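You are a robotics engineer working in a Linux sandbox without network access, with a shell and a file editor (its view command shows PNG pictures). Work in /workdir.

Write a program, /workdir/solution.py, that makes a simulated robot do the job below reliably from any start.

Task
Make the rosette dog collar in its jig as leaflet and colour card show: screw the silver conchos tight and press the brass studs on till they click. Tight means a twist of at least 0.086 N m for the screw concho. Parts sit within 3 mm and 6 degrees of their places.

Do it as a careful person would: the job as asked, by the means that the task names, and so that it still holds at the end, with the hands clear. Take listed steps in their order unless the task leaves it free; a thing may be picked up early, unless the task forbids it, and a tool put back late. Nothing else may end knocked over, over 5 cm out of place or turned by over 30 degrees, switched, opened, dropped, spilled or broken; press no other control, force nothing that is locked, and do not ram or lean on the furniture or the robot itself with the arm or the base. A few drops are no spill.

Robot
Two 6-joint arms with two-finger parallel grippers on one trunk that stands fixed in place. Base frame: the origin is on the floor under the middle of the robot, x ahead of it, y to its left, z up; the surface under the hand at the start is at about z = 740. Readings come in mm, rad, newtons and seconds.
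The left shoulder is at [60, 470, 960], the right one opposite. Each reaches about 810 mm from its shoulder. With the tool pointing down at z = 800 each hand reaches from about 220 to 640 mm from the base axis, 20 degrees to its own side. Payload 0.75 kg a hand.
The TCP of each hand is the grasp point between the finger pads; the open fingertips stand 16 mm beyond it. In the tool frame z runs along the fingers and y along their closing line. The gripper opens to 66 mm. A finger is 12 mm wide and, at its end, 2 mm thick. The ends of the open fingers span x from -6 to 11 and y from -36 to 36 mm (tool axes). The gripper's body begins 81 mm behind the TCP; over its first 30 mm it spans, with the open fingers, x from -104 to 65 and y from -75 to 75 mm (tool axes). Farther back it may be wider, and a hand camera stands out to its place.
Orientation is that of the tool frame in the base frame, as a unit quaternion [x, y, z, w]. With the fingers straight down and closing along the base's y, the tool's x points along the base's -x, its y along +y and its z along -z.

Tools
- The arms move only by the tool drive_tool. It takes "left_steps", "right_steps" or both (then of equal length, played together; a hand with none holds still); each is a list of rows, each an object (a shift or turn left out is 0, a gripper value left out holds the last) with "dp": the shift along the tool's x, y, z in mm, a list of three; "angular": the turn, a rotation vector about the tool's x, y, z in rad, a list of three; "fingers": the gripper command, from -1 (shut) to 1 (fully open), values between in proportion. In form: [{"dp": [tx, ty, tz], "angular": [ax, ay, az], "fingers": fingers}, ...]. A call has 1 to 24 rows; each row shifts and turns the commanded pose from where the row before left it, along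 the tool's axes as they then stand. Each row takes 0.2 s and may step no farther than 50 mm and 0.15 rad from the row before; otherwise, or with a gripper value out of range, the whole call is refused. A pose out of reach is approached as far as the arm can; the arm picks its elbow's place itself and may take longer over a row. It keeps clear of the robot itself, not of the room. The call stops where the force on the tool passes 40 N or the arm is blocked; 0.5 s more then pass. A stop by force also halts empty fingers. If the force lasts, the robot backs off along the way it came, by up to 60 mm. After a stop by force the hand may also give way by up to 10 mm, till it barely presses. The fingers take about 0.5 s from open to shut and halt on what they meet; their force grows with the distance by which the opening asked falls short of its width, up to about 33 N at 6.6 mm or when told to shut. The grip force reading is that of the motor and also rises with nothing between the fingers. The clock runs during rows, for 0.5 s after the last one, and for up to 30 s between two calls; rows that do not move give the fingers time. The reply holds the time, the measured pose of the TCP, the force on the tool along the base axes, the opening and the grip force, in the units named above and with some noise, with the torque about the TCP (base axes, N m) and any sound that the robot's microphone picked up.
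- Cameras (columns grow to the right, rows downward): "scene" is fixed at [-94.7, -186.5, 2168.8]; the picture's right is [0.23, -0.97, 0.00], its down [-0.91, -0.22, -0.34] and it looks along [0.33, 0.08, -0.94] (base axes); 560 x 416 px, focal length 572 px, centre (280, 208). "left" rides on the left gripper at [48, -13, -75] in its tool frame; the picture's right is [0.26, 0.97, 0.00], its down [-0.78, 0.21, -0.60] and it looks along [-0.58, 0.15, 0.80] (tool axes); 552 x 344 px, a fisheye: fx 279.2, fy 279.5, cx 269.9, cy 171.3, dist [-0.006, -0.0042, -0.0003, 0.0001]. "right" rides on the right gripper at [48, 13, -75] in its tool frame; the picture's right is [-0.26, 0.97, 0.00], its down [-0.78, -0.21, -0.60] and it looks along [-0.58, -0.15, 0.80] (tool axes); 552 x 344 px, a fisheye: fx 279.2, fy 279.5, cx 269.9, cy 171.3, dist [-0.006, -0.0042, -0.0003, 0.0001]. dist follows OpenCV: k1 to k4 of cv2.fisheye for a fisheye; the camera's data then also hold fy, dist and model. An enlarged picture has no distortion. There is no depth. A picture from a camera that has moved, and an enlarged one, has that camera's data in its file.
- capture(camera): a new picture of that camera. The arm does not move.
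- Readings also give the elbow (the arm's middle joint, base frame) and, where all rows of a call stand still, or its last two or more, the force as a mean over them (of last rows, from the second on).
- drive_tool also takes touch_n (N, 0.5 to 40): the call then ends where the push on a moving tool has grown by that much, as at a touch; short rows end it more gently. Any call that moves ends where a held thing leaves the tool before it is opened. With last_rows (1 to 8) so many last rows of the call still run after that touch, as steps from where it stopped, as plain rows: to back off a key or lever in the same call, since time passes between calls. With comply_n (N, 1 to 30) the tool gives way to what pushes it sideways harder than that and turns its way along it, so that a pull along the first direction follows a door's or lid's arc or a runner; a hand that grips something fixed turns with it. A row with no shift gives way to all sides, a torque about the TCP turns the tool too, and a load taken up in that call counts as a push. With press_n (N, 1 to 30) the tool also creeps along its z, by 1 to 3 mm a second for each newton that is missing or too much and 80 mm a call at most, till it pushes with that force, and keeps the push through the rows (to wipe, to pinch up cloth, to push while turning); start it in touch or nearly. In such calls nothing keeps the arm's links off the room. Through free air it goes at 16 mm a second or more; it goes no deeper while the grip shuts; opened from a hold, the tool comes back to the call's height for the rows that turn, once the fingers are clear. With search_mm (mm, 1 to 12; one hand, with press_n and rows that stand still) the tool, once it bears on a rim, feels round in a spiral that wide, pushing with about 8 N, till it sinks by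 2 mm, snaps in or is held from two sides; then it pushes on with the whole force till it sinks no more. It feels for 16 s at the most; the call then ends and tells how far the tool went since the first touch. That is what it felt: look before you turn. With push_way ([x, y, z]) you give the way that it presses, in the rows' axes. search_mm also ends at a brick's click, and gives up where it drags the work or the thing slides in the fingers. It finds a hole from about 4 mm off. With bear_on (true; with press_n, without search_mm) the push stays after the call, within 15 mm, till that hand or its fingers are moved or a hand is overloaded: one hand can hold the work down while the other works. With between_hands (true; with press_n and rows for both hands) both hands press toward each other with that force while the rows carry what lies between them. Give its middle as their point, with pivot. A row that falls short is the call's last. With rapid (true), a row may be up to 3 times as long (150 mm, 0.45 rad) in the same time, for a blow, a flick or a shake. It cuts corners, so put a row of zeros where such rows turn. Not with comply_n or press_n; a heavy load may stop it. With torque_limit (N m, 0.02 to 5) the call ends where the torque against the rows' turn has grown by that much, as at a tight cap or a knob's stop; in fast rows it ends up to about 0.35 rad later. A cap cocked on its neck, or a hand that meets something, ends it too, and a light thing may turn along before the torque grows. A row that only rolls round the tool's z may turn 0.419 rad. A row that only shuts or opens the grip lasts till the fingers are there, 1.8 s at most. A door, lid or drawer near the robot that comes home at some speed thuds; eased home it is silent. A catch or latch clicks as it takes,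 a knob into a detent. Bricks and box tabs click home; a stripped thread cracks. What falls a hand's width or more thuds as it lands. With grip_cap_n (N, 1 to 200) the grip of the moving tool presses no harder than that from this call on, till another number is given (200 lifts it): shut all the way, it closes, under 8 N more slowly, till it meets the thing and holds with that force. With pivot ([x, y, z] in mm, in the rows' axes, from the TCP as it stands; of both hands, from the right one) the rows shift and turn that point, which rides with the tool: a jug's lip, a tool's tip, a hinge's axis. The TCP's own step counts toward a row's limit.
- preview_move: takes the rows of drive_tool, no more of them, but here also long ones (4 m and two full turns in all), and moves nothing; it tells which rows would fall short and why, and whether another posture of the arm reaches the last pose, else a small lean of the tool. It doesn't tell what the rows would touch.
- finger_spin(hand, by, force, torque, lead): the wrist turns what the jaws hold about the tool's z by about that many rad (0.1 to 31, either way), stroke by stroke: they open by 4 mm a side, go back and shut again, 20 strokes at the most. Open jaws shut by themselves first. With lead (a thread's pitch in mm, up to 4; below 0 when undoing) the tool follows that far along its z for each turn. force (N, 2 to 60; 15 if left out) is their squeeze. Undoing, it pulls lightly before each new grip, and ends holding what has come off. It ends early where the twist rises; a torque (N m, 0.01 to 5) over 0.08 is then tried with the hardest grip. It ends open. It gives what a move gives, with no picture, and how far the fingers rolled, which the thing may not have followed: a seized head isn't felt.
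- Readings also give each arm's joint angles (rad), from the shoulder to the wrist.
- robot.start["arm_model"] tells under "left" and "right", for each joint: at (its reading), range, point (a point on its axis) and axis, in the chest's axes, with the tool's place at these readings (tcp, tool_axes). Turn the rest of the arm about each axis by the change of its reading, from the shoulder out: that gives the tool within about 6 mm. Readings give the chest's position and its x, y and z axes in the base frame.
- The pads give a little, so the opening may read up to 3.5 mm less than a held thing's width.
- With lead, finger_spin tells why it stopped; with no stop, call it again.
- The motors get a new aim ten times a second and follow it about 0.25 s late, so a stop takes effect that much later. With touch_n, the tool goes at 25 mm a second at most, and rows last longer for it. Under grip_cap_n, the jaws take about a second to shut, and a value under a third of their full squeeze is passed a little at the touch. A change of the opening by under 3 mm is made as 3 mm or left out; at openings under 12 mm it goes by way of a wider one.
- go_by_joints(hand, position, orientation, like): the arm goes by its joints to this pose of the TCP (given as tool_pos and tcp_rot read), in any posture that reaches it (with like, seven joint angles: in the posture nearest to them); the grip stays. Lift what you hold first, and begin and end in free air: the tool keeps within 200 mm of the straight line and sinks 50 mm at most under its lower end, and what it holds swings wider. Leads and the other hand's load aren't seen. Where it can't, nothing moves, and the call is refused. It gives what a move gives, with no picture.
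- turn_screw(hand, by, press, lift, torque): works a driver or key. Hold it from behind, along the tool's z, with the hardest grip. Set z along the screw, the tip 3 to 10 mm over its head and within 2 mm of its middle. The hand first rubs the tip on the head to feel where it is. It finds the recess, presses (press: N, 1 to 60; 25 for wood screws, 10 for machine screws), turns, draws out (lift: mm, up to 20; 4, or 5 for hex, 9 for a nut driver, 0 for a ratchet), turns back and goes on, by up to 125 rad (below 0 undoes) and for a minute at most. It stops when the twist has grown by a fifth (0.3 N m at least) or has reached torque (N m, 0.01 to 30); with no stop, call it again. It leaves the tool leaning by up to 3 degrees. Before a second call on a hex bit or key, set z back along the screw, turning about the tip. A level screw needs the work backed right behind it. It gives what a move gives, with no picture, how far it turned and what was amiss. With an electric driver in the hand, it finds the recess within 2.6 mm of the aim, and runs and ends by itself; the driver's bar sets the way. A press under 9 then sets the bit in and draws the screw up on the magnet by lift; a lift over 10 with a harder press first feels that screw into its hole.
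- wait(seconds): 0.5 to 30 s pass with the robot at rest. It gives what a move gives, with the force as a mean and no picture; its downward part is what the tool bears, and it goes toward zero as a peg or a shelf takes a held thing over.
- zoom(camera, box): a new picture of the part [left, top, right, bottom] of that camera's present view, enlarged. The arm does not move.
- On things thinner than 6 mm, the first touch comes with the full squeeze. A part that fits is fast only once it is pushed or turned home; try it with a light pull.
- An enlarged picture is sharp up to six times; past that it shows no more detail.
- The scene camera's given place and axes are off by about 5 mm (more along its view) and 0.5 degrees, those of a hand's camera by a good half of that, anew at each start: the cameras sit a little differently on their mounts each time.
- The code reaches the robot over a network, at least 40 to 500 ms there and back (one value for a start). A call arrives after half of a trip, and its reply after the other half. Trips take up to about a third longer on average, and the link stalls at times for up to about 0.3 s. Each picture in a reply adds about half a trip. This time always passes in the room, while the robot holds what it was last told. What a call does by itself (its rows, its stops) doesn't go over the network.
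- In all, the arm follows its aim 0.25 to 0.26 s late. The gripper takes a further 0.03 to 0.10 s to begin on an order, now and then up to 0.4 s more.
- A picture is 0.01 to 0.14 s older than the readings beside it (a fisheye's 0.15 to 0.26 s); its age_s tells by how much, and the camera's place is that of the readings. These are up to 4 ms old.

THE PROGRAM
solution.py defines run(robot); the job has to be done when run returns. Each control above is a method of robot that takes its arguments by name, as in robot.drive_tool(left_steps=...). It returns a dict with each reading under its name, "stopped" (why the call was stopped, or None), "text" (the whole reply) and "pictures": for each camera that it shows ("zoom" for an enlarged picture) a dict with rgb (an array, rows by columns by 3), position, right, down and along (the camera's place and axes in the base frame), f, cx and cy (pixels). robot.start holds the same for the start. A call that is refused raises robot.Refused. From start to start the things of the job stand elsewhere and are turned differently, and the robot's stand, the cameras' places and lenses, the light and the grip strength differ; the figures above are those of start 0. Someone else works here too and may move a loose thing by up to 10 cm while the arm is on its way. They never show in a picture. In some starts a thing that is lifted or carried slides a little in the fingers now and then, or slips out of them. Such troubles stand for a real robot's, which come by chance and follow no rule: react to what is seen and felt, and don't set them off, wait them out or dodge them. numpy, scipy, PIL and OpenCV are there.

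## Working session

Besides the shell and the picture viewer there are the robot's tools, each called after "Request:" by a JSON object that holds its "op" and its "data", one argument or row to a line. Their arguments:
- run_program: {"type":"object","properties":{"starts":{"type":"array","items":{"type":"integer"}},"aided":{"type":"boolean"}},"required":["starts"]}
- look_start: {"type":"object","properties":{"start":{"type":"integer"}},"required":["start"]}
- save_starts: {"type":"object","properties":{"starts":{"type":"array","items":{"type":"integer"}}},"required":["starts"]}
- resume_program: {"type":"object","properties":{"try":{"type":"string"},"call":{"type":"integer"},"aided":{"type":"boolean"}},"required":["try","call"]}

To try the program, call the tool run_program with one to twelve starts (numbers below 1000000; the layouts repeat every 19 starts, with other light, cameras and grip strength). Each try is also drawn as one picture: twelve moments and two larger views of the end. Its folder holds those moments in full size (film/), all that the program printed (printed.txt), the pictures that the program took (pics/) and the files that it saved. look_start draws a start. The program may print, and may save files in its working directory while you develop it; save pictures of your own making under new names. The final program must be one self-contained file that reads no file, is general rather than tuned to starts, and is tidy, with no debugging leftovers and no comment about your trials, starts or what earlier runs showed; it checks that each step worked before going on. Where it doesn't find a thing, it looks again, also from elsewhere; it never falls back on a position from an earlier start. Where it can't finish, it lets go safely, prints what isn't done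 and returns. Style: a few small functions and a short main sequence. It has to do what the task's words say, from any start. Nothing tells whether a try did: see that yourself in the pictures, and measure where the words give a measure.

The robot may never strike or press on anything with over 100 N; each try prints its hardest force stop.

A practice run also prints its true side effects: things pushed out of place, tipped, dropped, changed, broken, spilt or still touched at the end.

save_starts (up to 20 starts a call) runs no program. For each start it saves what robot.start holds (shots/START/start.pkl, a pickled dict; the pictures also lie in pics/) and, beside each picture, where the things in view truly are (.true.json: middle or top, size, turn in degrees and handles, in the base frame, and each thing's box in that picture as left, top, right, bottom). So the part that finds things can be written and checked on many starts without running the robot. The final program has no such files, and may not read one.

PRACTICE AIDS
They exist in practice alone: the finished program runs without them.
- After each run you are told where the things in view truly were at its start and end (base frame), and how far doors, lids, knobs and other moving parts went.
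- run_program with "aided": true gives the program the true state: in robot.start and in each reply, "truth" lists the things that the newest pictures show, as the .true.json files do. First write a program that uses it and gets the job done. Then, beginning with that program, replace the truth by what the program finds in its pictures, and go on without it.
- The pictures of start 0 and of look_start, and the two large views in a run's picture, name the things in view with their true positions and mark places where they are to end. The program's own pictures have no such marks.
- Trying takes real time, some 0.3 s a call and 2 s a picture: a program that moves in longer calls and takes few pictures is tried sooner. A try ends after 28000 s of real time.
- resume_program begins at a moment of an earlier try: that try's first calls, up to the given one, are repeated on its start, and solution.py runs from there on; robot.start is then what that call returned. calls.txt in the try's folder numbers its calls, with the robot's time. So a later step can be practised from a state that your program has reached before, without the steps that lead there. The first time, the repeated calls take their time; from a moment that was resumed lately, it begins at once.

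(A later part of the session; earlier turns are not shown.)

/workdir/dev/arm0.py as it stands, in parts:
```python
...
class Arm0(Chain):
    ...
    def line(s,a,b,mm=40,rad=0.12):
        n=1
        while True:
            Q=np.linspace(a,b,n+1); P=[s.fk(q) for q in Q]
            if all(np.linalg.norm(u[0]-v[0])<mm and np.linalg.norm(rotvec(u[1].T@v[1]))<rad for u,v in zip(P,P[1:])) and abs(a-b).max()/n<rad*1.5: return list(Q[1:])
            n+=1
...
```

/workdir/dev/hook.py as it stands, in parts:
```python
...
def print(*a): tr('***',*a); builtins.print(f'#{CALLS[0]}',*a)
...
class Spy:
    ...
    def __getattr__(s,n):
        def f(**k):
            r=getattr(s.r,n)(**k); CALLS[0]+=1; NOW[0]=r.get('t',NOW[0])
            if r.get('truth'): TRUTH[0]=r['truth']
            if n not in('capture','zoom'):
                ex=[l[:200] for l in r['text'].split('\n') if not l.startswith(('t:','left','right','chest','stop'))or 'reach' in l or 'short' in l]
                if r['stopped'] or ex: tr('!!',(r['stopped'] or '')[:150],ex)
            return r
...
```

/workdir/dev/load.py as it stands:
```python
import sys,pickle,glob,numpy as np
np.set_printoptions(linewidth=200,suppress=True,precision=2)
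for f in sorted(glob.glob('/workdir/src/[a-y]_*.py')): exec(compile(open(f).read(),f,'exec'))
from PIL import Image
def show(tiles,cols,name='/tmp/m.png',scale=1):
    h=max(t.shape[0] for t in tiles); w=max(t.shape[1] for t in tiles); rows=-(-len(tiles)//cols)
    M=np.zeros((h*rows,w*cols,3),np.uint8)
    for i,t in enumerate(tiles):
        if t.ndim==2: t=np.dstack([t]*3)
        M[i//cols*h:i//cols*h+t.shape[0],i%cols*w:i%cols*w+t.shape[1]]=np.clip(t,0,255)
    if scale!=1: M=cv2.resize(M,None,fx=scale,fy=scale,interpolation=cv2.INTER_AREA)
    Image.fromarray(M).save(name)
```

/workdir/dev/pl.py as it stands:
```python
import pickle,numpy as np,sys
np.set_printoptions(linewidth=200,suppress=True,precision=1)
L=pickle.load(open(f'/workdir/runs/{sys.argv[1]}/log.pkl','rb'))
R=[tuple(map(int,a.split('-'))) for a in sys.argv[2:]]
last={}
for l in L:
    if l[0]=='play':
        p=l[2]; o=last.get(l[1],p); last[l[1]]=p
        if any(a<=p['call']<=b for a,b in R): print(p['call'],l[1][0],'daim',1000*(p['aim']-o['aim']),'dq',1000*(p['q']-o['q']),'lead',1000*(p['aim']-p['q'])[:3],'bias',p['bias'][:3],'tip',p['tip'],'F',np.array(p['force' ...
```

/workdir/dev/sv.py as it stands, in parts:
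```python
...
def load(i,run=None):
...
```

Request:
{"op": "run_program", "data": {
  "starts": [30,31,32,33,34,38]
}}

```text
start 30: the program ran to its end; ended at 1031 s after 455 calls; force stops 0; side effects: none; picture: runs/044_start30/film.png
truly, at the start (base frame, mm): face strap middle [407.0, 3.0, 756.0], turned -95.0 degrees; large leather rosette middle [379.0, 335.0, 760.0], turned -96.0 degrees; large leather rosette middle [373.0, 277.0, 760.0], turned -96.0 degrees; large leather rosette middle [385.0, 392.0, 760.0], turned -96.0 degrees; small leather rosette middle [314.0, 283.0, 760.0], turned -96.0 degrees; small leather rosette middle [325.0, 398.0, 760.0], turned -96.0 degrees; small leather rosette middle [319.0, 340.0, 760.0], turned -96.0 degrees; screw concho middle [423.0, -400.0, 745.0], turned -110.0 degrees; screw concho middle [343.0, -340.0, 745.0], turned 154.0 degrees; screw concho middle [341.0, -84.0, 745.0], turned -14.0 degrees; brass stud middle [384.0, 222.0, 746.0], turned -2.0 degrees; brass stud middle [440.0, -278.0, 746.0], turned 100.0 degrees; brass stud middle [330.0, 113.0, 746.0], turned -107.0 degrees; brass stud middle [303.0, -2.0, 746.0], turned 62.0 degrees; brass stud middle [415.0, -238.0, 746.0], turned -72.0 degrees; brass stud middle [291.0, 172.0, 746.0], turned 61.0 degrees
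truly, at the end (base frame, mm): face strap middle [506.0, 23.0, 761.0], turned -94.0 degrees; large leather rosette middle [514.0, 107.0, 765.0], turned -150.0 degrees; large leather rosette middle [507.0, 23.0, 765.0], turned -64.0 degrees; large leather rosette middle [501.0, -62.0, 765.0], turned 145.0 degrees; small leather rosette middle [513.0, 107.0, 770.0], turned -64.0 degrees; small leather rosette middle [507.0, 22.0, 770.0], turned 173.0 degrees; small leather rosette middle [501.0, -62.0, 770.0], turned 114.0 degrees; screw concho middle [423.0, -400.0, 745.0], turned -110.0 degrees; screw concho middle [343.0, -340.0, 745.0], turned 154.0 degrees; screw concho middle [514.0, 108.0, 777.0], turned 19.0 degrees; brass stud middle [440.0, -278.0, 746.0], turned 100.0 degrees; brass stud middle [303.0, -2.0, 746.0], turned 62.0 degrees; brass stud middle [415.0, -238.0, 746.0], turned -72.0 degrees; door lever middle [714.0, 661.0, 1021.0], turned to -0.0 degrees (shut 0.0, open 40.0); letter n slug middle [382.0, -630.0, 751.0], turned -90.0 degrees; letter h slug middle [452.0, -630.0, 751.0], turned -90.0 degrees
truly, parts that move: door lever turns from 0 (shut) to 40 (open) degrees: -0 at the start, -0 to -0 on the way, -0 at the end
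#432 concho on post 3: stopped in row 9 (left hand): the held thing left the tool; the commanded pose is now the measured one
#438 concho on post 3: the leather does not show at post 3
#441 concho on post 3: the leather does not show at post 3
#447 concho on post 3: the leather does not show at post 3
#450 concho on post 3: the leather does not show at post 3
#453 concho on post 3: the leather does not show at post 3
#455 Not done: concho on post 3, concho on post 5, concho on post 7, stud on post 1, stud on post 2, stud on post 4, stud on post 6, stud on post 8, stud on post 9
#455 t 1031 cpu 126

start 31: the program ran to its end; ended at 3089 s after 1149 calls; force stops 0; side effects: collar strap was pushed out of place; picture: runs/044_start31/film.png
truly, at the start (base frame, mm): face strap middle [488.0, 78.0, 756.0], turned -102.0 degrees; large leather rosette middle [504.0, 348.0, 760.0], turned -89.0 degrees; large leather rosette middle [505.0, 290.0, 760.0], turned -89.0 degrees; large leather rosette middle [503.0, 406.0, 760.0], turned -89.0 degrees; small leather rosette middle [446.0, 289.0, 760.0], turned -89.0 degrees; small leather rosette middle [443.0, 405.0, 760.0], turned -89.0 degrees; small leather rosette middle [444.0, 347.0, 760.0], turned -89.0 degrees; screw concho middle [415.0, 51.0, 745.0], turned -8.0 degrees; screw concho middle [393.0, -223.0, 745.0], turned -141.0 degrees; screw concho middle [490.0, -122.0, 745.0], turned -128.0 degrees; brass stud middle [376.0, 329.0, 746.0], turned 41.0 degrees; brass stud middle [407.0, 212.0, 746.0], turned 66.0 degrees; brass stud middle [398.0, -139.0, 746.0], turned 38.0 degrees; brass stud middle [468.0, -195.0, 746.0], turned -171.0 degrees; brass stud middle [623.0, -310.0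, 746.0], turned 82.0 degrees; brass stud middle [507.0, -181.0, 746.0], turned 159.0 degrees
truly, at the end (base frame, mm): face strap middle [604.0, 11.0, 761.0], turned -100.0 degrees; large leather rosette middle [619.0, 93.0, 765.0], turned -158.0 degrees; large leather rosette middle [604.0, 10.0, 765.0], turned -164.0 degrees; large leather rosette middle [590.0, -73.0, 765.0], turned 41.0 degrees; small leather rosette middle [619.0, 93.0, 770.0], turned -158.0 degrees; small leather rosette middle [604.0, 10.0, 770.0], turned 161.0 degrees; small leather rosette middle [590.0, -74.0, 770.0], turned 130.0 degrees; screw concho middle [620.0, 94.0, 777.0], turned -10.0 degrees; screw concho middle [605.0, 10.0, 777.0], turned -161.0 degrees; screw concho middle [589.0, -73.0, 777.0], turned 140.0 degrees; brass stud middle [376.0, 329.0, 746.0], turned 41.0 degrees; brass stud middle [407.0, 212.0, 746.0], turned 66.0 degrees; brass stud middle [398.0, -139.0, 746.0], turned 38.0 degrees; brass stud middle [468.0, -195.0, 746.0], turned -171.0 degrees; brass stud middle [623.0, -310.0, 746.0], turned 82.0 degrees; brass stud middle [507.0, -181.0, 746.0], turned 159.0 degrees
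truly, parts that move: door lever turns from 0 (shut) to 40 (open) degrees: -0 at the start, -0 to -0 on the way, -0 at the end; light switch rocker turns from -7 (shut) to 7 (open) degrees: 7 at the start, 7 to 7 on the way, 7 at the end
#215 large purple rosette: the part does not find its post
#1119 concho on post 7: the concho part does not show on post 7
#1125 concho on post 7: the leather does not show at post 7
#1131 concho on post 7: the leather does not show at post 7
#1136 concho on post 7: the leather does not show at post 7
#1141 concho on post 7: the leather does not show at post 7
#1147 concho on post 7: the leather does not show at post 7
#1149 Not done: concho on post 7, stud on post 1, stud on post 2, stud on post 4, stud on post 6, stud on post 8, stud on post 9
#1149 t 3089 cpu 274

start 32: the program ran to its end; ended at 1196 s after 492 calls; force stops 0; side effects: none; picture: runs/044_start32/film.png
truly, at the start (base frame, mm): face strap middle [394.0, 108.0, 756.0], turned -85.0 degrees; large leather rosette middle [382.0, 413.0, 760.0], turned -82.0 degrees; large leather rosette middle [390.0, 356.0, 760.0], turned -82.0 degrees; large leather rosette middle [374.0, 470.0, 760.0], turned -82.0 degrees; small leather rosette middle [330.0, 347.0, 760.0], turned -82.0 degrees; small leather rosette middle [314.0, 462.0, 760.0], turned -82.0 degrees; small leather rosette middle [322.0, 405.0, 760.0], turned -82.0 degrees; screw concho middle [287.0, 18.0, 745.0], turned 73.0 degrees; screw concho middle [547.0, -229.0, 745.0], turned -146.0 degrees; screw concho middle [419.0, -274.0, 745.0], turned 112.0 degrees; brass stud middle [338.0, 73.0, 746.0], turned 42.0 degrees; brass stud middle [411.0, -103.0, 746.0], turned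 -168.0 degrees; brass stud middle [363.0, -137.0, 746.0], turned -141.0 degrees; brass stud middle [332.0, 168.0, 746.0], turned -54.0 degrees; brass stud middle [329.0, 281.0, 746.0], turned -69.0 degrees; brass stud middle [305.0, -160.0, 746.0], turned 122.0 degrees
truly, at the end (base frame, mm): face strap middle [487.0, 71.0, 758.0], turned -90.0 degrees; large leather rosette middle [488.0, 155.0, 762.0], turned -120.0 degrees; large leather rosette middle [488.0, 71.0, 762.0], turned -144.0 degrees; large leather rosette middle [488.0, -14.0, 762.0], turned 154.0 degrees; small leather rosette middle [488.0, 155.0, 767.0], turned -137.0 degrees; small leather rosette middle [488.0, 71.0, 767.0], turned -175.0 degrees; small leather rosette middle [488.0, -14.0, 767.0], turned -169.0 degrees; screw concho middle [487.0, 156.0, 774.0], turned -143.0 degrees; screw concho middle [547.0, -229.0, 745.0], turned -146.0 degrees; screw concho middle [419.0, -274.0, 745.0], turned 112.0 degrees; brass stud middle [338.0, 73.0, 746.0], turned 42.0 degrees; brass stud middle [363.0, -137.0, 746.0], turned -141.0 degrees; brass stud middle [332.0, 168.0, 746.0], turned -54.0 degrees; brass stud middle [305.0, -160.0, 746.0], turned 122.0 degrees; door lever middle [714.0, 712.0, 1021.0], turned to -0.0 degrees (shut 0.0, open 40.0); letter h slug middle [452.0, -580.0, 751.0], turned -90.0 degrees
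truly, parts that move: door lever turns from 0 (shut) to 40 (open) degrees: -0 at the start, -0 to -0 on the way, -0 at the end
#421 concho on post 3: stopped in row 13 (left hand): the held thing left the tool; the commanded pose is now the measured one
#433 concho on post 3: stopped in row 14 (left hand): the held thing left the tool; the commanded pose is now the measured one
#445 concho on post 3: stopped in row 14 (left hand): the held thing left the tool; the commanded pose is now the measured one
#458 concho on post 3: stopped in row 14 (left hand): the held thing left the tool; the commanded pose is now the measured one
#472 concho on post 3: stopped in row 15 (left hand): the held thing left the tool; the commanded pose is now the measured one
#487 concho on post 3: stopped in row 14 (left hand): the held thing left the tool; the commanded pose is now the measured one
#492 Not done: concho on post 3, concho on post 5, concho on post 7, stud on post 1, stud on post 2, stud on post 4, stud on post 6, stud on post 8, stud on post 9
#492 t 1196 cpu 135

start 33: the program ran to its end; ended at 2437 s after 1062 calls; force stops 0; side effects: none; picture: runs/044_start33/film.png
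truly, at the start (base frame, mm): face strap middle [443.0, -26.0, 756.0], turned -93.0 degrees; large leather rosette middle [420.0, 322.0, 760.0], turned -92.0 degrees; large leather rosette middle [418.0, 264.0, 760.0], turned -92.0 degrees; large leather rosette middle [422.0, 379.0, 760.0], turned -92.0 degrees; small leather rosette middle [358.0, 265.0, 760.0], turned -92.0 degrees; small leather rosette middle [362.0, 381.0, 760.0], turned -92.0 degrees; small leather rosette middle [360.0, 323.0, 760.0], turned -92.0 degrees; screw concho middle [466.0, -264.0, 745.0], turned 61.0 degrees; screw concho middle [409.0, -254.0, 745.0], turned 143.0 degrees; screw concho middle [368.0, -334.0, 745.0], turned 165.0 degrees; brass stud middle [346.0, -83.0, 746.0], turned -111.0 degrees; brass stud middle [381.0, -66.0, 746.0], turned -140.0 degrees; brass stud middle [440.0, 191.0, 746.0], turned 177.0 degrees; brass stud middle [370.0, -17.0, 746.0], turned -160.0 degrees; brass stud middle [492.0, 34.0, 746.0], turned -85.0 degrees; brass stud middle [347.0, 113.0, 746.0], turned -36.0 degrees
truly, at the end (base frame, mm): face strap middle [536.0, 20.0, 758.0], turned -90.0 degrees; large leather rosette middle [537.0, 105.0, 762.0], turned -148.0 degrees; large leather rosette middle [537.0, 20.0, 762.0], turned -34.0 degrees; large leather rosette middle [537.0, -65.0, 762.0], turned 144.0 degrees; small leather rosette middle [537.0, 105.0, 767.0], turned -57.0 degrees; small leather rosette middle [536.0, 20.0, 767.0], turned 162.0 degrees; small leather rosette middle [537.0, -65.0, 767.0], turned 150.0 degrees; screw concho middle [536.0, -65.0, 774.0], turned 10.0 degrees; screw concho middle [536.0, 20.0, 774.0], turned 65.0 degrees; screw concho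 middle [536.0, 105.0, 774.0], turned 116.0 degrees; brass stud middle [346.0, -83.0, 746.0], turned -111.0 degrees; brass stud middle [381.0, -66.0, 746.0], turned -140.0 degrees; brass stud middle [440.0, 191.0, 746.0], turned 177.0 degrees; brass stud middle [370.0, -17.0, 746.0], turned -160.0 degrees; brass stud middle [492.0, 34.0, 746.0], turned -85.0 degrees; brass stud middle [536.0, 172.0, 767.0], turned 19.0 degrees
#317 concho on post 3: the concho part has moved
#953 concho on post 7: stopped in row 9 (right hand): the held thing left the tool; the commanded pose is now the measured one
#1021 stud on post 1: the stud part does not show on post 1
#1027 stud on post 1: the stud part does not show on post 1
#1030 stud on post 1: the stud part does not show on post 1
#1046 stud on post 1: the stud on post 1 does not click
#1052 stud on post 1: the stud part does not show on post 1
#1058 stud on post 1: the stud part does not show on post 1
#1062 Not done: stud on post 1, stud on post 2, stud on post 4, stud on post 6, stud on post 8, stud on post 9
#1062 t 2437 cpu 258

start 34: the program ran to its end; ended at 2404 s after 1031 calls; force stops 0; side effects: none; picture: runs/044_start34/film.png
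truly, at the start (base frame, mm): face strap middle [401.0, -15.0, 756.0], turned -89.0 degrees; large leather rosette middle [387.0, 296.0, 760.0], turned -92.0 degrees; large leather rosette middle [384.0, 238.0, 760.0], turned -92.0 degrees; large leather rosette middle [389.0, 354.0, 760.0], turned -92.0 degrees; small leather rosette middle [324.0, 240.0, 760.0], turned -92.0 degrees; small leather rosette middle [329.0, 356.0, 760.0], turned -92.0 degrees; small leather rosette middle [327.0, 298.0, 760.0], turned -92.0 degrees; screw concho middle [343.0, 140.0, 745.0], turned -76.0 degrees; screw concho middle [307.0, 74.0, 745.0], turned -157.0 degrees; screw concho middle [389.0, -331.0, 745.0], turned -26.0 degrees; brass stud middle [272.0, -60.0, 746.0], turned -29.0 degrees; brass stud middle [567.0, 289.0, 746.0], turned -54.0 degrees; brass stud middle [271.0, 300.0, 746.0], turned -82.0 degrees; brass stud middle [345.0, -159.0, 746.0], turned -1.0 degrees; brass stud middle [301.0, -303.0, 746.0], turned 42.0 degrees; brass stud middle [378.0, -215.0, 746.0], turned -154.0 degrees
truly, at the end (base frame, mm): face strap middle [487.0, 19.0, 759.0], turned -90.0 degrees; large leather rosette middle [487.0, 104.0, 763.0], turned -124.0 degrees; large leather rosette middle [487.0, 18.0, 764.0], turned -146.0 degrees; large leather rosette middle [488.0, -66.0, 764.0], turned 145.0 degrees; small leather rosette middle [487.0, 104.0, 767.0], turned -64.0 degrees; small leather rosette middle [487.0, 18.0, 768.0], turned -175.0 degrees; small leather rosette middle [487.0, -66.0, 769.0], turned 153.0 degrees; screw concho middle [487.0, 103.0, 775.0], turned -111.0 degrees; screw concho middle [487.0, 18.0, 776.0], turned -120.0 degrees; screw concho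 middle [487.0, -67.0, 776.0], turned -74.0 degrees; brass stud middle [487.0, 170.0, 767.0], turned 0.0 degrees; brass stud middle [487.0, 143.0, 767.0], turned -71.0 degrees; brass stud middle [487.0, 60.0, 768.0], turned 1.0 degrees; brass stud middle [345.0, -159.0, 746.0], turned -1.0 degrees; brass stud middle [301.0, -303.0, 746.0], turned 42.0 degrees; brass stud middle [378.0, -215.0, 746.0], turned -154.0 degrees
#74 face strap: stopped in row 4 (left hand): the held thing left the tool; the commanded pose is now the measured one
#1009 stud on post 4: the stud part does not show on post 4
#1014 stud on post 4: the stud part does not show on post 4
#1017 stud on post 4: the stud part does not show on post 4
#1020 stud on post 4: the stud part does not show on post 4
#1026 stud on post 4: the stud part does not show on post 4
#1029 stud on post 4: the stud part does not show on post 4
#1031 Not done: stud on post 4, stud on post 6, stud on post 8, stud on post 9
#1031 t 2404 cpu 240

start 38: the program ran to its end; ended at 2688 s after 1217 calls; force stops 0; side effects: none; picture: runs/044_start38/film.png
truly, at the start (base frame, mm): face strap middle [429.0, -85.0, 756.0], turned -83.0 degrees; large leather rosette middle [447.0, 282.0, 760.0], turned -101.0 degrees; large leather rosette middle [436.0, 225.0, 760.0], turned -101.0 degrees; large leather rosette middle [458.0, 339.0, 760.0], turned -101.0 degrees; small leather rosette middle [377.0, 236.0, 760.0], turned -101.0 degrees; small leather rosette middle [399.0, 350.0, 760.0], turned -101.0 degrees; small leather rosette middle [388.0, 293.0, 760.0], turned -101.0 degrees; screw concho middle [480.0, -343.0, 745.0], turned 40.0 degrees; screw concho middle [416.0, -292.0,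 745.0], turned 136.0 degrees; screw concho middle [364.0, -263.0, 745.0], turned -39.0 degrees; brass stud middle [386.0, 126.0, 746.0], turned -35.0 degrees; brass stud middle [319.0, 48.0, 746.0], turned 32.0 degrees; brass stud middle [347.0, -219.0, 746.0], turned -170.0 degrees; brass stud middle [494.0, -411.0, 746.0], turned -100.0 degrees; brass stud middle [372.0, -59.0, 746.0], turned -155.0 degrees; brass stud middle [355.0, -416.0, 746.0], turned 139.0 degrees
truly, at the end (base frame, mm): face strap middle [538.0, -29.0, 758.0], turned -90.0 degrees; large leather rosette middle [537.0, 56.0, 762.0], turned -153.0 degrees; large leather rosette middle [537.0, -30.0, 762.0], turned -56.0 degrees; large leather rosette middle [537.0, -115.0, 762.0], turned -139.0 degrees; small leather rosette middle [537.0, 56.0, 767.0], turned -64.0 degrees; small leather rosette middle [537.0, -30.0, 767.0], turned 161.0 degrees; small leather rosette middle [537.0, -115.0, 767.0], turned -132.0 degrees; screw concho middle [537.0, 55.0, 774.0], turned 74.0 degrees; screw concho middle [537.0, -30.0, 774.0], turned -174.0 degrees; screw concho middle [537.0, -115.0, 774.0], turned -26.0 degrees; brass stud middle [537.0, 95.0, 766.0], turned 17.0 degrees; brass stud middle [537.0, 122.0, 766.0], turned 76.0 degrees; brass stud middle [537.0, -72.0, 766.0], turned 138.0 degrees; brass stud middle [537.0, -182.0, 766.0], turned -97.0 degrees; brass stud middle [537.0, 13.0, 766.0], turned -124.0 degrees; brass stud middle [537.0, -155.0, 766.0], turned -160.0 degrees
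#970 concho on post 7: stopped in row 14 (right hand): the held thing left the tool; the commanded pose is now the measured one
#1217 The collar is done.
#1217 t 2688 cpu 282
```

```bash
cd /workdir; sed -n '/===== concho on post 3/,$p' runs/044_start30/trace.txt | cut -c1-150 | awk 'NR<28 || /#4[0-9][0-9]/' | head -70; python3 dev/pl.py 044_start30 415-436 | cut -c1-230
```

```text
#294 ===== concho on post 3 t 607 cpu 83
#295 !!  ['head pan, tilt: [0.075, 0.963]']
#296 !!  ['head pan, tilt: [0.075, 0.963]']
#297 sight concho fish [343.74 -83.48 740.14] d [-0.95  0.27  0.14] yaw 7.5 c 0.69
#298 !!  ['head pan, tilt: [0.075, 0.963]']
#299 !!  ['head pan, tilt: [0.075, 0.963]']
#300 sight teal zoom [489.25 103.16 760.07] d [ 0.8  -3.09  0.07] yaw 0.0 c 0.85
#300 level 2 left h 24 l 35 [ 0.8  -3.09  0.07]
#300 post [489.75 103.16 773.47] d [ 0.5 -0.   0. ] c 0.92
#301 !!  ['head pan, tilt: [0.075, 0.963]']
#302 sight concho fish [343.64 -83.25 740.08] d [-0.1   0.23  0.08] yaw 7.5 c 0.70
#303 !!  ['head pan, tilt: [0.075, 0.963]']
#304 !!  ['head pan, tilt: [0.075, 0.963]']
#305 sight concho zoom [343.39 -83.44 739.48] d [-0.25 -0.19 -0.61] yaw 7.5 c 0.89
#306 !!  ['head pan, tilt: [0.075, 0.963]']
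#306 settle left 1 calls [ 0.05  0.54 -0.51] 0.2 deg q2 1.29
#307 !!  ['head pan, tilt: [0.075, 0.963]']
#308 !!  ['head pan, tilt: [0.075, 0.963]']
#308 lower by 2.5 in 2 [0.04 0.96 0.19]
#309 !!  ['head pan, tilt: [0.075, 0.963]']
#310 !!  ['head pan, tilt: [0.075, 0.963]']
#311 !!  ['head pan, tilt: [0.075, 0.963]']
#312 !!  ['head pan, tilt: [0.075, 0.963]']
#313 !!  ['head pan, tilt: [0.075, 0.963]']
#314 sight concho zoom [491.3  102.11 783.31] d [0.5  0.3  1.36] yaw 1.9 c 0.62
#315 !!  ['head pan, tilt: [0.075, 0.963]']
#316 !!  ['head pan, tilt: [0.075, 0.963]']
#400 !!  ['head pan, tilt: [0.075, 0.963]']
#401 sight concho zoom [495.52 103.04 774.64] d [-0.96  0.25 -0.6 ] yaw 9.4 c 0.92
#401 sight concho zoom [495.52 103.04 774.64] d [-0. -0.  0.] yaw 9.4 c 0.92
#402 !!  ['head pan, tilt: [0.075, 0.963]']
#403 !!  ['head pan, tilt: [0.075, 0.963]']
#404 sight concho zoom [495.36 102.79 774.53] d [-0.16 -0.24 -0.11] yaw 1.9 c 0.95
#404 sight concho zoom [495.35 102.79 774.53] d [-0.01 -0.    0.  ] yaw 1.9 c 0.95
#405 !!  ['head pan, tilt: [0.075, 0.963]']
#406 !!  ['head pan, tilt: [0.075, 0.963]']
#407 sight concho zoom [496.37 102.44 774.64] d [ 1.02 -0.36  0.11] yaw 11.2 c 0.96
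#407 sight concho zoom [496.37 102.44 774.64] d [-0. -0.  0.] yaw 11.2 c 0.96
#408 !!  ['head pan, tilt: [0.075, 0.963]']
#409 !!  ['head pan, tilt: [0.075, 0.963]']
#410 sight concho zoom [498.08 102.5  774.63] d [ 1.71  0.06 -0.01] yaw 5.6 c 0.96
#410 sight concho zoom [498.08 102.5  774.63] d [-0. -0.  0.] yaw 5.6 c 0.96
#411 !!  ['head pan, tilt: [0.075, 0.963]']
#412 !!  ['head pan, tilt: [0.075, 0.963]']
#413 sight concho zoom [500.23 102.48 774.87] d [ 2.15 -0.02  0.24] yaw 20.6 c 0.96
#413 sight concho zoom [500.23 102.48 774.87] d [-0. -0.  0.] yaw 20.6 c 0.96
#414 !!  ['head pan, tilt: [0.075, 0.963]']
#415 !!  ['head pan, tilt: [0.075, 0.963]']
#416 sight concho zoom [499.35 102.69 774.32] d [-0.88  0.21 -0.55] yaw 9.4 c 0.94
#416 sight concho zoom [499.35 102.69 774.32] d [-0.  0.  0.] yaw 9.4 c 0.94
#417 !!  ['head pan, tilt: [0.075, 0.963]']
#418 !!  ['head pan, tilt: [0.075, 0.963]']
#419 sight concho zoom [501.85 102.56 774.74] d [ 2.51 -0.13  0.42] yaw 1.9 c 0.95
#419 sight concho zoom [501.85 102.56 774.74] d [-0. -0.  0.] yaw 1.9 c 0.95
#420 !!  ['head pan, tilt: [0.075, 0.963]']
#421 !!  ['head pan, tilt: [0.075, 0.963]']
#422 !!  ['head pan, tilt: [0.075, 0.963]']
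#422 settle left 3 calls [ 0.17 -0.23 -0.54] 0.3 deg q2 0.66
#423 !!  ['head pan, tilt: [0.075, 0.963]']
#424 !!  ['head pan, tilt: [0.075, 0.963]']
#425 sight concho zoom [501.28 103.04 774.56] d [-0.58  0.47 -0.18] yaw 13.1 c 0.93
#425 sight concho zoom [501.29 103.03 774.5 ] d [ 0.01 -0.01 -0.06] yaw 13.1 c 0.92
#426 !!  ['head pan, tilt: [0.075, 0.963]']
#427 !!  ['head pan, tilt: [0.075, 0.963]']
#428 sight concho zoom [501.37 102.99 774.07] d [ 0.08 -0.04 -0.43] yaw 7.5 c 0.93
#428 sight concho zoom [501.37 102.99 774.07] d [-0. -0.  0.] yaw 7.5 c 0.93
#429 !!  ['head pan, tilt: [0.075, 0.963]']
#430 !!  ['head pan, tilt: [0.075, 0.963]']
#431 sight concho zoom [503.09 102.85 774.62] d [ 1.72 -0.14  0.55] yaw 20.6 c 0.94
#431 sight concho zoom [503.09 102.85 774.62] d [-0. -0.  0.] yaw 20.6 c 0.94
415 l daim [ -149.5   501.7  -960.5   -23.7  1208.6 -1073.1] dq [ -148.9   470.   -957.4    -7.3  1198.3 -1080.8] lead [-0.7 -6.1  7.9] bias [-3.1  0.7 -5.1] tip [500.6 103.2 779.2] F [-15.  18.   3.] w 29.8
417 l daim [  148.3  -503.6   964.     27.8 -1209.2  1068. ] dq [  151.   -472.1   956.5     2.3 -1204.4  1081. ] lead [ -3.4 -37.6  15.4] bias [-3.1  0.6 -5.1] tip [500.2 103.9 779.5] F [ 8. -8. -6.] w 17.3
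418 l daim [ -149.4   500.7  -956.    -27.9  1205.8 -1071.5] dq [ -151.5   480.2  -973.9    -9.5  1216.4 -1075.4] lead [ -1.3 -17.2  33.2] bias [-3.1  0.6 -5.1] tip [499.6 102.1 778.8] F [-14.  20.   3.] w 30.2
420 l daim [  3.1   8.6 -18.5   0.9   6.   13.2] dq [ 0.7  0.5 -4.2  9.2 -2.4  3.2] lead [ 1.2 -9.  19. ] bias [-3.2  0.7 -5.2] tip [502.2 102.1 780.7] F [-9. 11.  4.] w 30.2
421 l daim [ 0.1  0.2  0.4 -0.4 -0.5 -0.3] dq [ 0.9 -8.1 17.5 -3.2 -3.2 -2.9] lead [ 0.4 -0.8  1.9] bias [-3.2  0.8 -5.5] tip [500.6 103.9 780.1] F [-14.  16.   4.] w 30.2
422 l daim [ 0.1  2.  -3.2  0.   0.5  0.6] dq [ -0.1  16.  -25.6   0.6   6.6   9.2] lead [  0.5 -14.8  24.3] bias [-3.   0.5 -5.7] tip [502.  102.3 778.2] F [-16.  18.   3.] w 30.2
423 l daim [  149.8  -503.5   968.5    23.2 -1213.8  1065. ] dq [  152.3  -480.3   980.      2.7 -1217.3  1066.6] lead [ -2.  -38.   12.7] bias [-3.1  0.6 -5.6] tip [501.6 104.3 776.9] F [  9. -10.  -8.] w 17.8
424 l daim [ -149.8   502.5  -966.6   -23.2  1213.  -1071.3] dq [ -151.1   481.6  -982.2    -4.7  1221.4 -1073.3] lead [ -0.7 -17.   28.3] bias [-3.1  0.6 -5.6] tip [501.8 103.1 778. ] F [-15.  19.   4.] w 29.8
426 l daim [  149.9  -503.9   970.4    27.8 -1215.5  1067. ] dq [  150.5  -484.5   984.7     8.1 -1221.5  1068.8] lead [ -1.3 -36.5  14. ] bias [-3.1  0.6 -5.6] tip [501.2 104.4 777.8] F [10. -9. -6.] w 17.8
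427 l daim [ -150.2   498.9  -959.6   -27.4  1210.2 -1070.2] dq [ -150.2   468.5  -951.     -5.5  1197.1 -1075.8] lead [-1.3 -6.1  5.4] bias [-3.1  0.6 -5.6] tip [501.9 103.7 777.4] F [-8.  9.  2.] w 29.8
429 l daim [  149.8  -497.8   958.7    28.6 -1209.7  1068.6] dq [  149.6  -466.1   949.5     4.3 -1191.3  1073.5] lead [ -1.2 -37.8  14.6] bias [-3.2  0.5 -5.4] tip [500.8 105.2 776.4] F [ 5. -6. -7.] w 18.0
430 l daim [ -150.    499.7  -961.7   -28.6  1211.2 -1068.1] dq [ -150.3   473.2  -967.8    -8.1  1205.2 -1069.5] lead [ -0.8 -11.3  20.7] bias [-3.2  0.5 -5.4] tip [501.4 102.8 778.3] F [-16.  19.   4.] w 30.0
432 l daim [  17.3 -316.3  646.2  166.2 -636.3  313.8] dq [  16.5 -327.6  666.9  167.1 -650.4  297.8] lead [0. 0. 0.] bias [-3.2  0.5 -5.5] tip [501.6 103.  777.7] F [-0.  1. -2.] w 0.0
433 l daim [ -3.2 -21.2   8.1   6.3  -9.  -12.8] dq [-0.6 -0.1  0.  -2.9  0.6 -9.7] lead [ -2.6 -21.1   8.1] bias [-3.2  0.5 -5.5] tip [501.  102.8 777.5] F [ 2. -3. -4.] w 0.0
434 l daim [0. 0. 0. 0. 0. 0.] dq [ 0.1 -0.2  0.1  0.   0.1  0. ] lead [ -2.7 -20.9   7.9] bias [-3.2  0.5 -5.5] tip [501.  102.8 777.6] F [0. 1. 0.] w 24.0
435 l daim [ -0.3 -58.8  -6.5 -27.9  31.7  27.9] dq [ -3.4 -54.4   3.8 -15.5  19.9  12. ] lead [  0.4 -25.3  -2.3] bias [-3.2  0.5 -5.5] tip [501.8  98.9 805.7] F [ 5. -4. -7.] w 24.0
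436 l daim [  77.  -119.5  255.4  -71.2 -463.4  578.3] dq [  74.2 -119.9  242.3  -77.2 -446.8  582.9] lead [  3.2 -24.9  10.9] bias [-3.2  0.5 -5.5] tip [494.8  86.3 804.3] F [  9. -11.  -4.] w 52.1
```

```bash
cd /workdir; sed -i "s/('t:','left','right','chest','stop')/('t:','left','right','chest','stop','head')/" dev/hook.py; cat > dev/cs.py <<'E'
# concho history per stroke: python3 dev/cs.py run [tag]
import pickle,sys,numpy as np
np.set_printoptions(linewidth=220,suppress=True,precision=1)
L=pickle.load(open(f'/workdir/runs/{sys.argv[1]}/log.pkl','rb')); tag=sys.argv[2]; on=False; line=''; last=None
for l in L:
    if l[0]=='pic': on=l[2]['tag']==tag
    if l[0]=='play' and l[2]['tag']==tag: line+=' '+('C' if l[2]['width']<21 else 'o')+'%.1f,%.1f,%.1f'%tuple(l[2]['tip']%100)+('(w%.1f)'%l[2]['width'] if l[2]['width']<21 else '')
    if l[0]=='round' and on and len(l[3][0])==128 and l[1]!=last:
        print(l[1],line[-75:],'=> %.1f,%.1f,%.1f'%tuple(l[5][1]%100),'y%.0f'%np.degrees(l[4])); line=''; last=l[1]
E
python3 dev/cs.py 044_start30 'concho on post 3'
```

```text
297  o90.0,32.9,97.1 o43.0,15.0,5.1 => 43.7,16.5,40.1 y7
302  o7.8,97.9,96.8 o6.3,97.9,93.1 o43.8,16.2,4.8 => 43.6,16.7,40.1 y7
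305  o43.3,16.2,97.1 o43.7,17.1,57.1 => 43.4,16.6,39.5 y7
314 .8(w17.8) C89.7,3.0,96.1(w17.8) C89.4,3.6,90.3(w17.8) C91.3,2.1,85.5(w17.8) => 91.3,2.1,83.3 y2
323 .5(w17.8) C90.9,3.3,78.2(w17.8) C91.0,3.2,78.1(w17.8) C91.0,3.2,78.1(w17.8) => 90.6,3.1,76.7 y4
330 5,77.8(w18.0) o91.0,3.5,77.8 o91.1,3.4,96.9 o93.6,88.0,97.1 o93.1,88.0,93.6 => 91.1,3.8,76.2 y9
334  o7.9,5.8,95.9 o7.7,4.8,95.2 => 92.0,2.6,77.0 y9
339  o7.4,4.7,94.7 o91.9,2.0,80.1 C92.8,4.5,79.6(w17.8) o91.6,2.8,80.7 => 94.3,2.7,77.4 y4
344  o94.1,3.6,79.5 o94.3,2.4,81.1 C93.8,4.4,79.9(w18.0) o95.5,3.1,81.5 => 95.1,3.2,76.9 y15
347  C94.5,4.4,79.7(w18.0) o95.0,3.3,80.7 => 94.3,3.2,77.1 y7
350  C92.2,4.4,79.0(w17.8) o94.2,3.3,81.0 => 93.3,3.3,77.1 y21
353  C92.6,4.5,79.6(w18.0) o92.6,3.2,81.1 => 92.9,3.2,76.5 y9
356  C92.1,5.1,79.6(w17.8) o93.6,3.4,80.6 => 93.7,3.2,76.7 y2
359  C93.4,4.8,79.9(w17.8) o93.9,2.8,80.9 => 93.8,3.1,76.6 y13
362  C93.1,4.5,80.0(w17.8) o93.9,3.5,80.6 => 93.9,3.6,76.4 y6
365  C93.5,4.6,79.5(w18.0) o93.7,3.5,80.2 => 93.7,3.5,75.9 y19
368  C93.0,4.8,78.7(w17.8) o93.4,3.1,80.0 => 93.3,3.3,76.3 y7
371  C92.0,5.1,79.0(w17.8) o93.8,3.7,79.9 => 92.7,3.5,75.7 y0
374  C91.6,4.8,78.9(w18.0) o92.8,3.7,79.9 => 91.5,3.4,76.1 y9
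377  C90.1,4.6,78.9(w18.0) o92.1,3.4,80.4 => 90.9,3.6,75.4 y4
380  C90.5,4.7,80.2(w17.5) o91.3,4.1,79.3 => 91.0,3.5,74.9 y15
383  C89.4,4.9,78.8(w17.8) o90.6,3.6,79.8 => 90.2,3.8,74.9 y7
386  C90.5,4.9,79.9(w17.0) o90.1,3.3,79.0 => 92.5,2.7,75.1 y2
390  o92.0,2.2,79.2 C92.9,4.5,78.9(w17.8) o92.1,3.1,77.6 => 94.3,2.6,75.1 y13
395  o93.3,1.9,78.4 o93.7,3.0,79.0 C94.3,4.2,78.3(w17.8) o95.0,2.1,79.5 => 95.1,2.7,75.2 y6
398  C94.5,4.7,79.0(w17.5) o95.1,3.6,78.8 => 96.5,2.8,75.2 y17
401  C95.6,4.1,77.9(w17.8) o96.9,2.8,78.6 => 95.5,3.0,74.6 y9
404  C95.2,4.3,77.3(w17.8) o95.7,2.7,78.5 => 95.4,2.8,74.5 y2
407  C95.6,4.5,78.3(w17.8) o95.0,2.8,78.0 => 96.4,2.4,74.6 y11
410  C96.1,4.1,76.8(w18.0) o97.3,1.9,78.4 => 98.1,2.5,74.6 y6
413  C97.4,4.8,79.1(w17.3) o98.5,2.8,79.1 => 0.2,2.5,74.9 y21
416  C98.9,4.7,77.7(w17.8) o0.6,3.2,79.2 => 99.3,2.7,74.3 y9
419  C0.2,3.9,79.5(w17.3) o99.6,2.1,78.8 => 1.9,2.6,74.7 y2
425 2.2,2.1,80.7 o0.6,3.9,80.1 o2.0,2.3,78.2 C1.6,4.3,76.9(w17.8) o1.8,3.1,78.0 => 1.3,3.0,74.6 y13
428  C1.2,4.4,77.8(w17.8) o1.9,3.7,77.4 => 1.4,3.0,74.1 y7
431  C0.8,5.2,76.4(w18.0) o1.4,2.8,78.3 => 3.1,2.9,74.6 y21
```

```bash
cd /workdir; grep -v "head pan" runs/044_start30/trace.txt | sed -n '/^#314/,/^#345/p' | cut -c1-150; python3 dev/pl.py 044_start30 315-329 | cut -c1-230
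```

```text
#314 sight concho zoom [491.3  102.11 783.31] d [0.5  0.3  1.36] yaw 1.9 c 0.62
#318 settle left 4 calls [ 1.05 -0.01  0.32] 0.2 deg q2 1.24
#321 lower by 4.8 in 3 [1.3  0.12 4.39]
#323 sight concho zoom [490.62 103.05 776.74] d [-0.33 -0.19  0.83] yaw 3.7 c 0.65
#323 caught True
#330 sight teal zoom [492.76 103.1  761.7 ] d [ 4.32 -3.15  1.7 ] yaw 0.0 c 0.52
#330 level 2 left h -27 l 35 [ 4.32 -3.15  1.7 ]
#330 sight concho zoom [491.12 103.83 776.19] d [-1.64  0.73  3.6 ] yaw 9.4 c 0.94
#330 sight concho zoom [491.12 103.84 776.19] d [-0.    0.01 -0.  ] yaw 11.2 c 0.94
#334 sight teal zoom [493.78 101.89 762.55] d [ 5.33 -4.35  2.55] yaw 0.0 c 0.60
#334 level 2 left h 51 l 35 [ 5.33 -4.35  2.55]
#334 sight concho zoom [492.03 102.61 776.99] d [-1.75  0.71  3.55] yaw 9.4 c 0.94
#334 sight concho zoom [492.03 102.61 776.99] d [-0. -0.  0.] yaw 9.4 c 0.94
#336 settle left 1 calls [-0.11 -0.56 -0.86] 0.3 deg q2 0.73
#339 sight concho zoom [494.29 102.66 777.37] d [2.26 0.05 0.37] yaw 3.7 c 0.96
#339 sight concho zoom [494.29 102.66 777.37] d [-0. -0.  0.] yaw 3.7 c 0.96
#341 settle left 2 calls [-0.01 -0.27 -0.3 ] 0.1 deg q2 0.74
#344 sight concho zoom [495.13 103.24 776.87] d [ 0.84  0.58 -0.49] yaw 15.0 c 0.94
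#344 sight concho zoom [495.11 103.24 776.94] d [-0.02 -0.    0.06] yaw 16.9 c 0.94
#347 sight concho zoom [494.34 103.24 777.12] d [-0.76 -0.    0.18] yaw 7.5 c 0.96
#347 sight concho zoom [494.34 103.24 777.12] d [-0. -0.  0.] yaw 7.5 c 0.95
#350 sight concho zoom [493.31 103.31 777.12] d [-1.03  0.07  0.  ] yaw 20.6 c 0.94
#350 sight concho zoom [493.31 103.31 777.12] d [-0. -0.  0.] yaw 20.6 c 0.94
#353 sight concho zoom [492.89 103.25 776.45] d [-0.42 -0.06 -0.67] yaw 9.4 c 0.92
#353 sight concho zoom [492.89 103.25 776.45] d [-0. -0.  0.] yaw 9.4 c 0.92
#356 sight concho zoom [493.7  103.22 776.69] d [ 0.81 -0.03  0.24] yaw 1.9 c 0.96
#356 sight concho zoom [493.7  103.22 776.69] d [-0. -0.  0.] yaw 1.9 c 0.96
#359 sight concho zoom [493.76 103.1  776.63] d [ 0.06 -0.12 -0.06] yaw 13.1 c 0.96
#359 sight concho zoom [493.76 103.1  776.63] d [-0. -0.  0.] yaw 13.1 c 0.96
#362 sight concho zoom [493.87 103.62 776.38] d [ 0.1   0.52 -0.25] yaw 5.6 c 0.95
#362 sight concho zoom [493.87 103.62 776.38] d [-0. -0.  0.] yaw 5.6 c 0.95
#365 sight concho zoom [493.65 103.5  775.95] d [-0.21 -0.13 -0.43] yaw 18.8 c 0.95
#365 sight concho zoom [493.65 103.5  775.95] d [-0. -0.  0.] yaw 18.8 c 0.95
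#368 sight concho zoom [493.3  103.29 776.26] d [-0.35 -0.21  0.32] yaw 7.5 c 0.94
#368 sight concho zoom [493.32 103.3  776.2 ] d [ 0.02  0.01 -0.06] yaw 7.5 c 0.95
#371 sight concho zoom [492.72 103.47 775.71] d [-0.6   0.17 -0.49] yaw 0.0 c 0.94
#371 sight concho zoom [492.72 103.47 775.71] d [-0. -0.  0.] yaw 0.0 c 0.95
#374 sight concho zoom [491.5  103.41 776.14] d [-1.22 -0.06  0.43] yaw 9.4 c 0.94
#374 sight concho zoom [491.49 103.41 776.2 ] d [-0.01  0.    0.06] yaw 9.4 c 0.94
#377 sight concho zoom [490.95 103.57 775.39] d [-0.55  0.16 -0.81] yaw 3.7 c 0.95
#377 sight concho zoom [490.94 103.57 775.39] d [-0. -0.  0.] yaw 3.7 c 0.95
#380 sight concho zoom [490.99 103.46 774.9 ] d [ 0.05 -0.11 -0.49] yaw 15.0 c 0.97
#380 sight concho zoom [490.99 103.46 774.9 ] d [-0. -0.  0.] yaw 15.0 c 0.97
#383 sight concho zoom [490.23 103.76 774.9 ] d [-0.76  0.3   0.  ] yaw 7.5 c 0.95
#383 sight concho zoom [490.23 103.76 774.9 ] d [-0. -0.  0.] yaw 7.5 c 0.95
#386 sight concho zoom [492.46 102.69 775.07] d [ 2.24 -1.06  0.17] yaw 1.9 c 0.95
#386 sight concho zoom [492.46 102.69 775.07] d [-0. -0.  0.] yaw 1.9 c 0.95
#387 settle left 1 calls [-0.51 -0.48  0.16] 0.3 deg q2 0.74
#390 sight concho zoom [494.34 102.64 775.07] d [ 1.87 -0.06 -0.  ] yaw 13.1 c 0.95
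#390 sight concho zoom [494.34 102.64 775.07] d [-0. -0.  0.] yaw 13.1 c 0.96
#392 settle left 2 calls [-0.66  0.36 -0.12] 0.4 deg q2 0.73
#395 sight concho zoom [495.07 102.67 775.18] d [0.74 0.04 0.11] yaw 5.6 c 0.94
#395 sight concho zoom [495.07 102.67 775.18] d [-0. -0.  0.] yaw 5.6 c 0.95
#398 sight concho zoom [496.48 102.79 775.24] d [1.41 0.12 0.06] yaw 16.9 c 0.97
#398 sight concho zoom [496.48 102.79 775.24] d [-0. -0.  0.] yaw 16.9 c 0.97
#401 sight concho zoom [495.52 103.04 774.64] d [-0.96  0.25 -0.6 ] yaw 9.4 c 0.92
#401 sight concho zoom [495.52 103.04 774.64] d [-0. -0.  0.] yaw 9.4 c 0.92
#404 sight concho zoom [495.36 102.79 774.53] d [-0.16 -0.24 -0.11] yaw 1.9 c 0.95
#404 sight concho zoom [495.35 102.79 774.53] d [-0.01 -0.    0.  ] yaw 1.9 c 0.95
#407 sight concho zoom [496.37 102.44 774.64] d [ 1.02 -0.36  0.11] yaw 11.2 c 0.96
#407 sight concho zoom [496.37 102.44 774.64] d [-0. -0.  0.] yaw 11.2 c 0.96
#410 sight concho zoom [498.08 102.5  774.63] d [ 1.71  0.06 -0.01] yaw 5.6 c 0.96
#410 sight concho zoom [498.08 102.5  774.63] d [-0. -0.  0.] yaw 5.6 c 0.96
#413 sight concho zoom [500.23 102.48 774.87] d [ 2.15 -0.02  0.24] yaw 20.6 c 0.96
#413 sight concho zoom [500.23 102.48 774.87] d [-0. -0.  0.] yaw 20.6 c 0.96
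#416 sight concho zoom [499.35 102.69 774.32] d [-0.88  0.21 -0.55] yaw 9.4 c 0.94
#416 sight concho zoom [499.35 102.69 774.32] d [-0.  0.  0.] yaw 9.4 c 0.94
#419 sight concho zoom [501.85 102.56 774.74] d [ 2.51 -0.13  0.42] yaw 1.9 c 0.95
#419 sight concho zoom [501.85 102.56 774.74] d [-0. -0.  0.] yaw 1.9 c 0.95
#422 settle left 3 calls [ 0.17 -0.23 -0.54] 0.3 deg q2 0.66
#425 sight concho zoom [501.28 103.04 774.56] d [-0.58  0.47 -0.18] yaw 13.1 c 0.93
#425 sight concho zoom [501.29 103.03 774.5 ] d [ 0.01 -0.01 -0.06] yaw 13.1 c 0.92
#428 sight concho zoom [501.37 102.99 774.07] d [ 0.08 -0.04 -0.43] yaw 7.5 c 0.93
#428 sight concho zoom [501.37 102.99 774.07] d [-0. -0.  0.] yaw 7.5 c 0.93
#431 sight concho zoom [503.09 102.85 774.62] d [ 1.72 -0.14  0.55] yaw 20.6 c 0.94
#431 sight concho zoom [503.09 102.85 774.62] d [-0. -0.  0.] yaw 20.6 c 0.94
#432 *** concho on post 3: stopped in row 9 (left hand): the held thing left the tool; the commanded pose is now the measured one
#438 sight teal zoom [495.18 111.39 758.53] d [ 6.73  5.14 -1.47] yaw 0.0 c 0.08
#438 *** concho on post 3: the leather does not show at post 3
#441 sight teal zoom [495.07 111.88 761.79] d [6.63 5.63 1.79] yaw 0.0 c 0.08
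#441 *** concho on post 3: the leather does not show at post 3
#447 sight teal zoom [490.84 105.81 759.57] d [ 2.4  -0.43 -0.43] yaw 20.0 c 0.08
#447 *** concho on post 3: the leather does not show at post 3
#450 sight teal zoom [490.82 103.83 757.31] d [ 2.38 -2.42 -2.69] yaw 25.0 c 0.08
#450 *** concho on post 3: the leather does not show at post 3
#453 sight teal zoom [490.74 106.52 757.7 ] d [ 2.3   0.27 -2.3 ] yaw 15.0 c 0.08
#453 *** concho on post 3: the leather does not show at post 3
#453 ===== clearing the hands t 1022 cpu 126
#455 *** Not done: concho on post 3, concho on post 5, concho on post 7, stud on post 1, stud on post 2, stud on post 4, stud on post 6, stud on post 
#455 *** t 1031 cpu 126
315 l daim [ 1.5 11.  -5.8  4.6 -7.9 -9.7] dq [-2.   8.7  9.3  2.3 -4.   0.8] lead [ 1.9  4.9 -9.8] bias [-3.   0.7 -5.8] tip [488.3 104.1 778.2] F [-9. 10.  3.] w 17.8
316 l daim [ 0.2  0.8 -1.3 -0.1 -0.   0.1] dq [ 0.6  1.7  0.8  1.9 -6.5 -3.8] lead [  1.5   4.  -11.9] bias [-2.8  0.5 -5.9] tip [488.9 103.6 777.1] F [-9. 12.  3.] w 17.8
317 l daim [-0.   0.4 -1.3 -0.3  1.1  0.6] dq [-1.2  1.4 -2.8 -4.2  7.1 -1.4] lead [  2.7   3.  -10.5] bias [-2.6  0.4 -5.8] tip [487.8 103.8 776.8] F [-7.  8.  4.] w 17.8
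318 l daim [ 0.3  0.4 -1.3  0.2  0.2  0.9] dq [  2.9   3.4 -11.9   0.8   3.    5.2] lead [0.1 0.  0.2] bias [-2.4  0.3 -5.6] tip [490.8 103.1 778.5] F [-11.  16.   6.] w 17.8
319 l daim [-5.6  4.9 12.9  2.3 -4.1 -4.3] dq [ -1.3   0.4   2.4   9.   -1.2 -10.8] lead [-4.3  4.5 10.8] bias [-2.5  0.4 -5.7] tip [491.2 103.3 778.5] F [ 2. -2.  7.] w 17.8
320 l daim [ 2.7  2.7  1.4 -5.9 -0.4  5.2] dq [-0.3  0.3  0.5 -0.3 -0.2  7.4] lead [-1.2  7.  11.7] bias [-2.5  0.4 -5.7] tip [490.9 103.3 778.2] F [-7.  9. 10.] w 17.8
321 l daim [-0.   3.4  1.4 -1.6 -0.8 -5.7] dq [ 0.3  0.   0.4  0.1 -1.3 -0. ] lead [-1.5 10.3 12.7] bias [-2.5  0.4 -5.7] tip [491.  103.2 778.1] F [ 1. -3. 11.] w 17.8
322 l daim [  -6.    55.9 -151.6  -42.5  154.8  -67.1] dq [  -3.5   65.9 -137.   -52.6  145.6  -65.3] lead [-4.   0.3 -2. ] bias [-2.5  0.4 -5.7] tip [491.  103.2 778.1] F [-10.  15.   2.] w 17.8
324 l daim [  17.7 -144.2  222.5   75.8 -242.6  133.2] dq [  11.4 -104.2  215.    78.  -238.9  122. ] lead [  2.2 -39.7   5.5] bias [-2.5  0.4 -5.7] tip [490.9 103.4 777.6] F [  8. -13.  -5.] w 18.0
325 l daim [-3.6 21.4 -4.4  3.   2.6 -4.7] dq [ 0.5 -0.8  1.2  1.2 -1.6 -0.4] lead [ -1.9 -17.5  -0. ] bias [-2.5  0.4 -5.7] tip [491.1 103.5 777.8] F [ 0. -1. -2.] w 18.0
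326 l daim [0. 0. 0. 0. 0. 0.] dq [ 0.1 -0.2 -0.1 -1.3  0.1  0.4] lead [ -1.9 -17.3   0. ] bias [-2.5  0.4 -5.7] tip [491.  103.5 777.8] F [ 0. -1. -2.] w 27.8
327 l daim [  0.8 -58.5  -5.9 -21.3  29.3  34.7] dq [ -0.3 -36.5  -0.7 -17.1  26.9  29.8] lead [ -0.8 -39.3  -5.1] bias [-2.5  0.4 -5.7] tip [491.1 103.4 796.9] F [-1.  1. -6.] w 27.8
328 l daim [ 122.7 -103.8  301.5 -182.7 -600.1  851.9] dq [ 122.7 -146.8  288.  -189.9 -594.   859.9] lead [-0.7  3.6  8.4] bias [-2.5  0.4 -5.7] tip [493.6  88.  797.1] F [ 2. -3.  4.] w 51.8
329 l daim [ -5.5   8.5   0.5  17.4  -7.6 -19.5] dq [ -2.2   7.4  -0.3  17.7  -1.6 -18.1] lead [-4.   4.6  9.2] bias [-2.5  0.4 -5.7] tip [493.1  88.  793.6] F [ 2. -1.  3.] w 51.8
```

```bash
cd /workdir; python3 dev/ov.py 044_start30 300,314,323,330,334,339,386,431 400
```

```text
8
```

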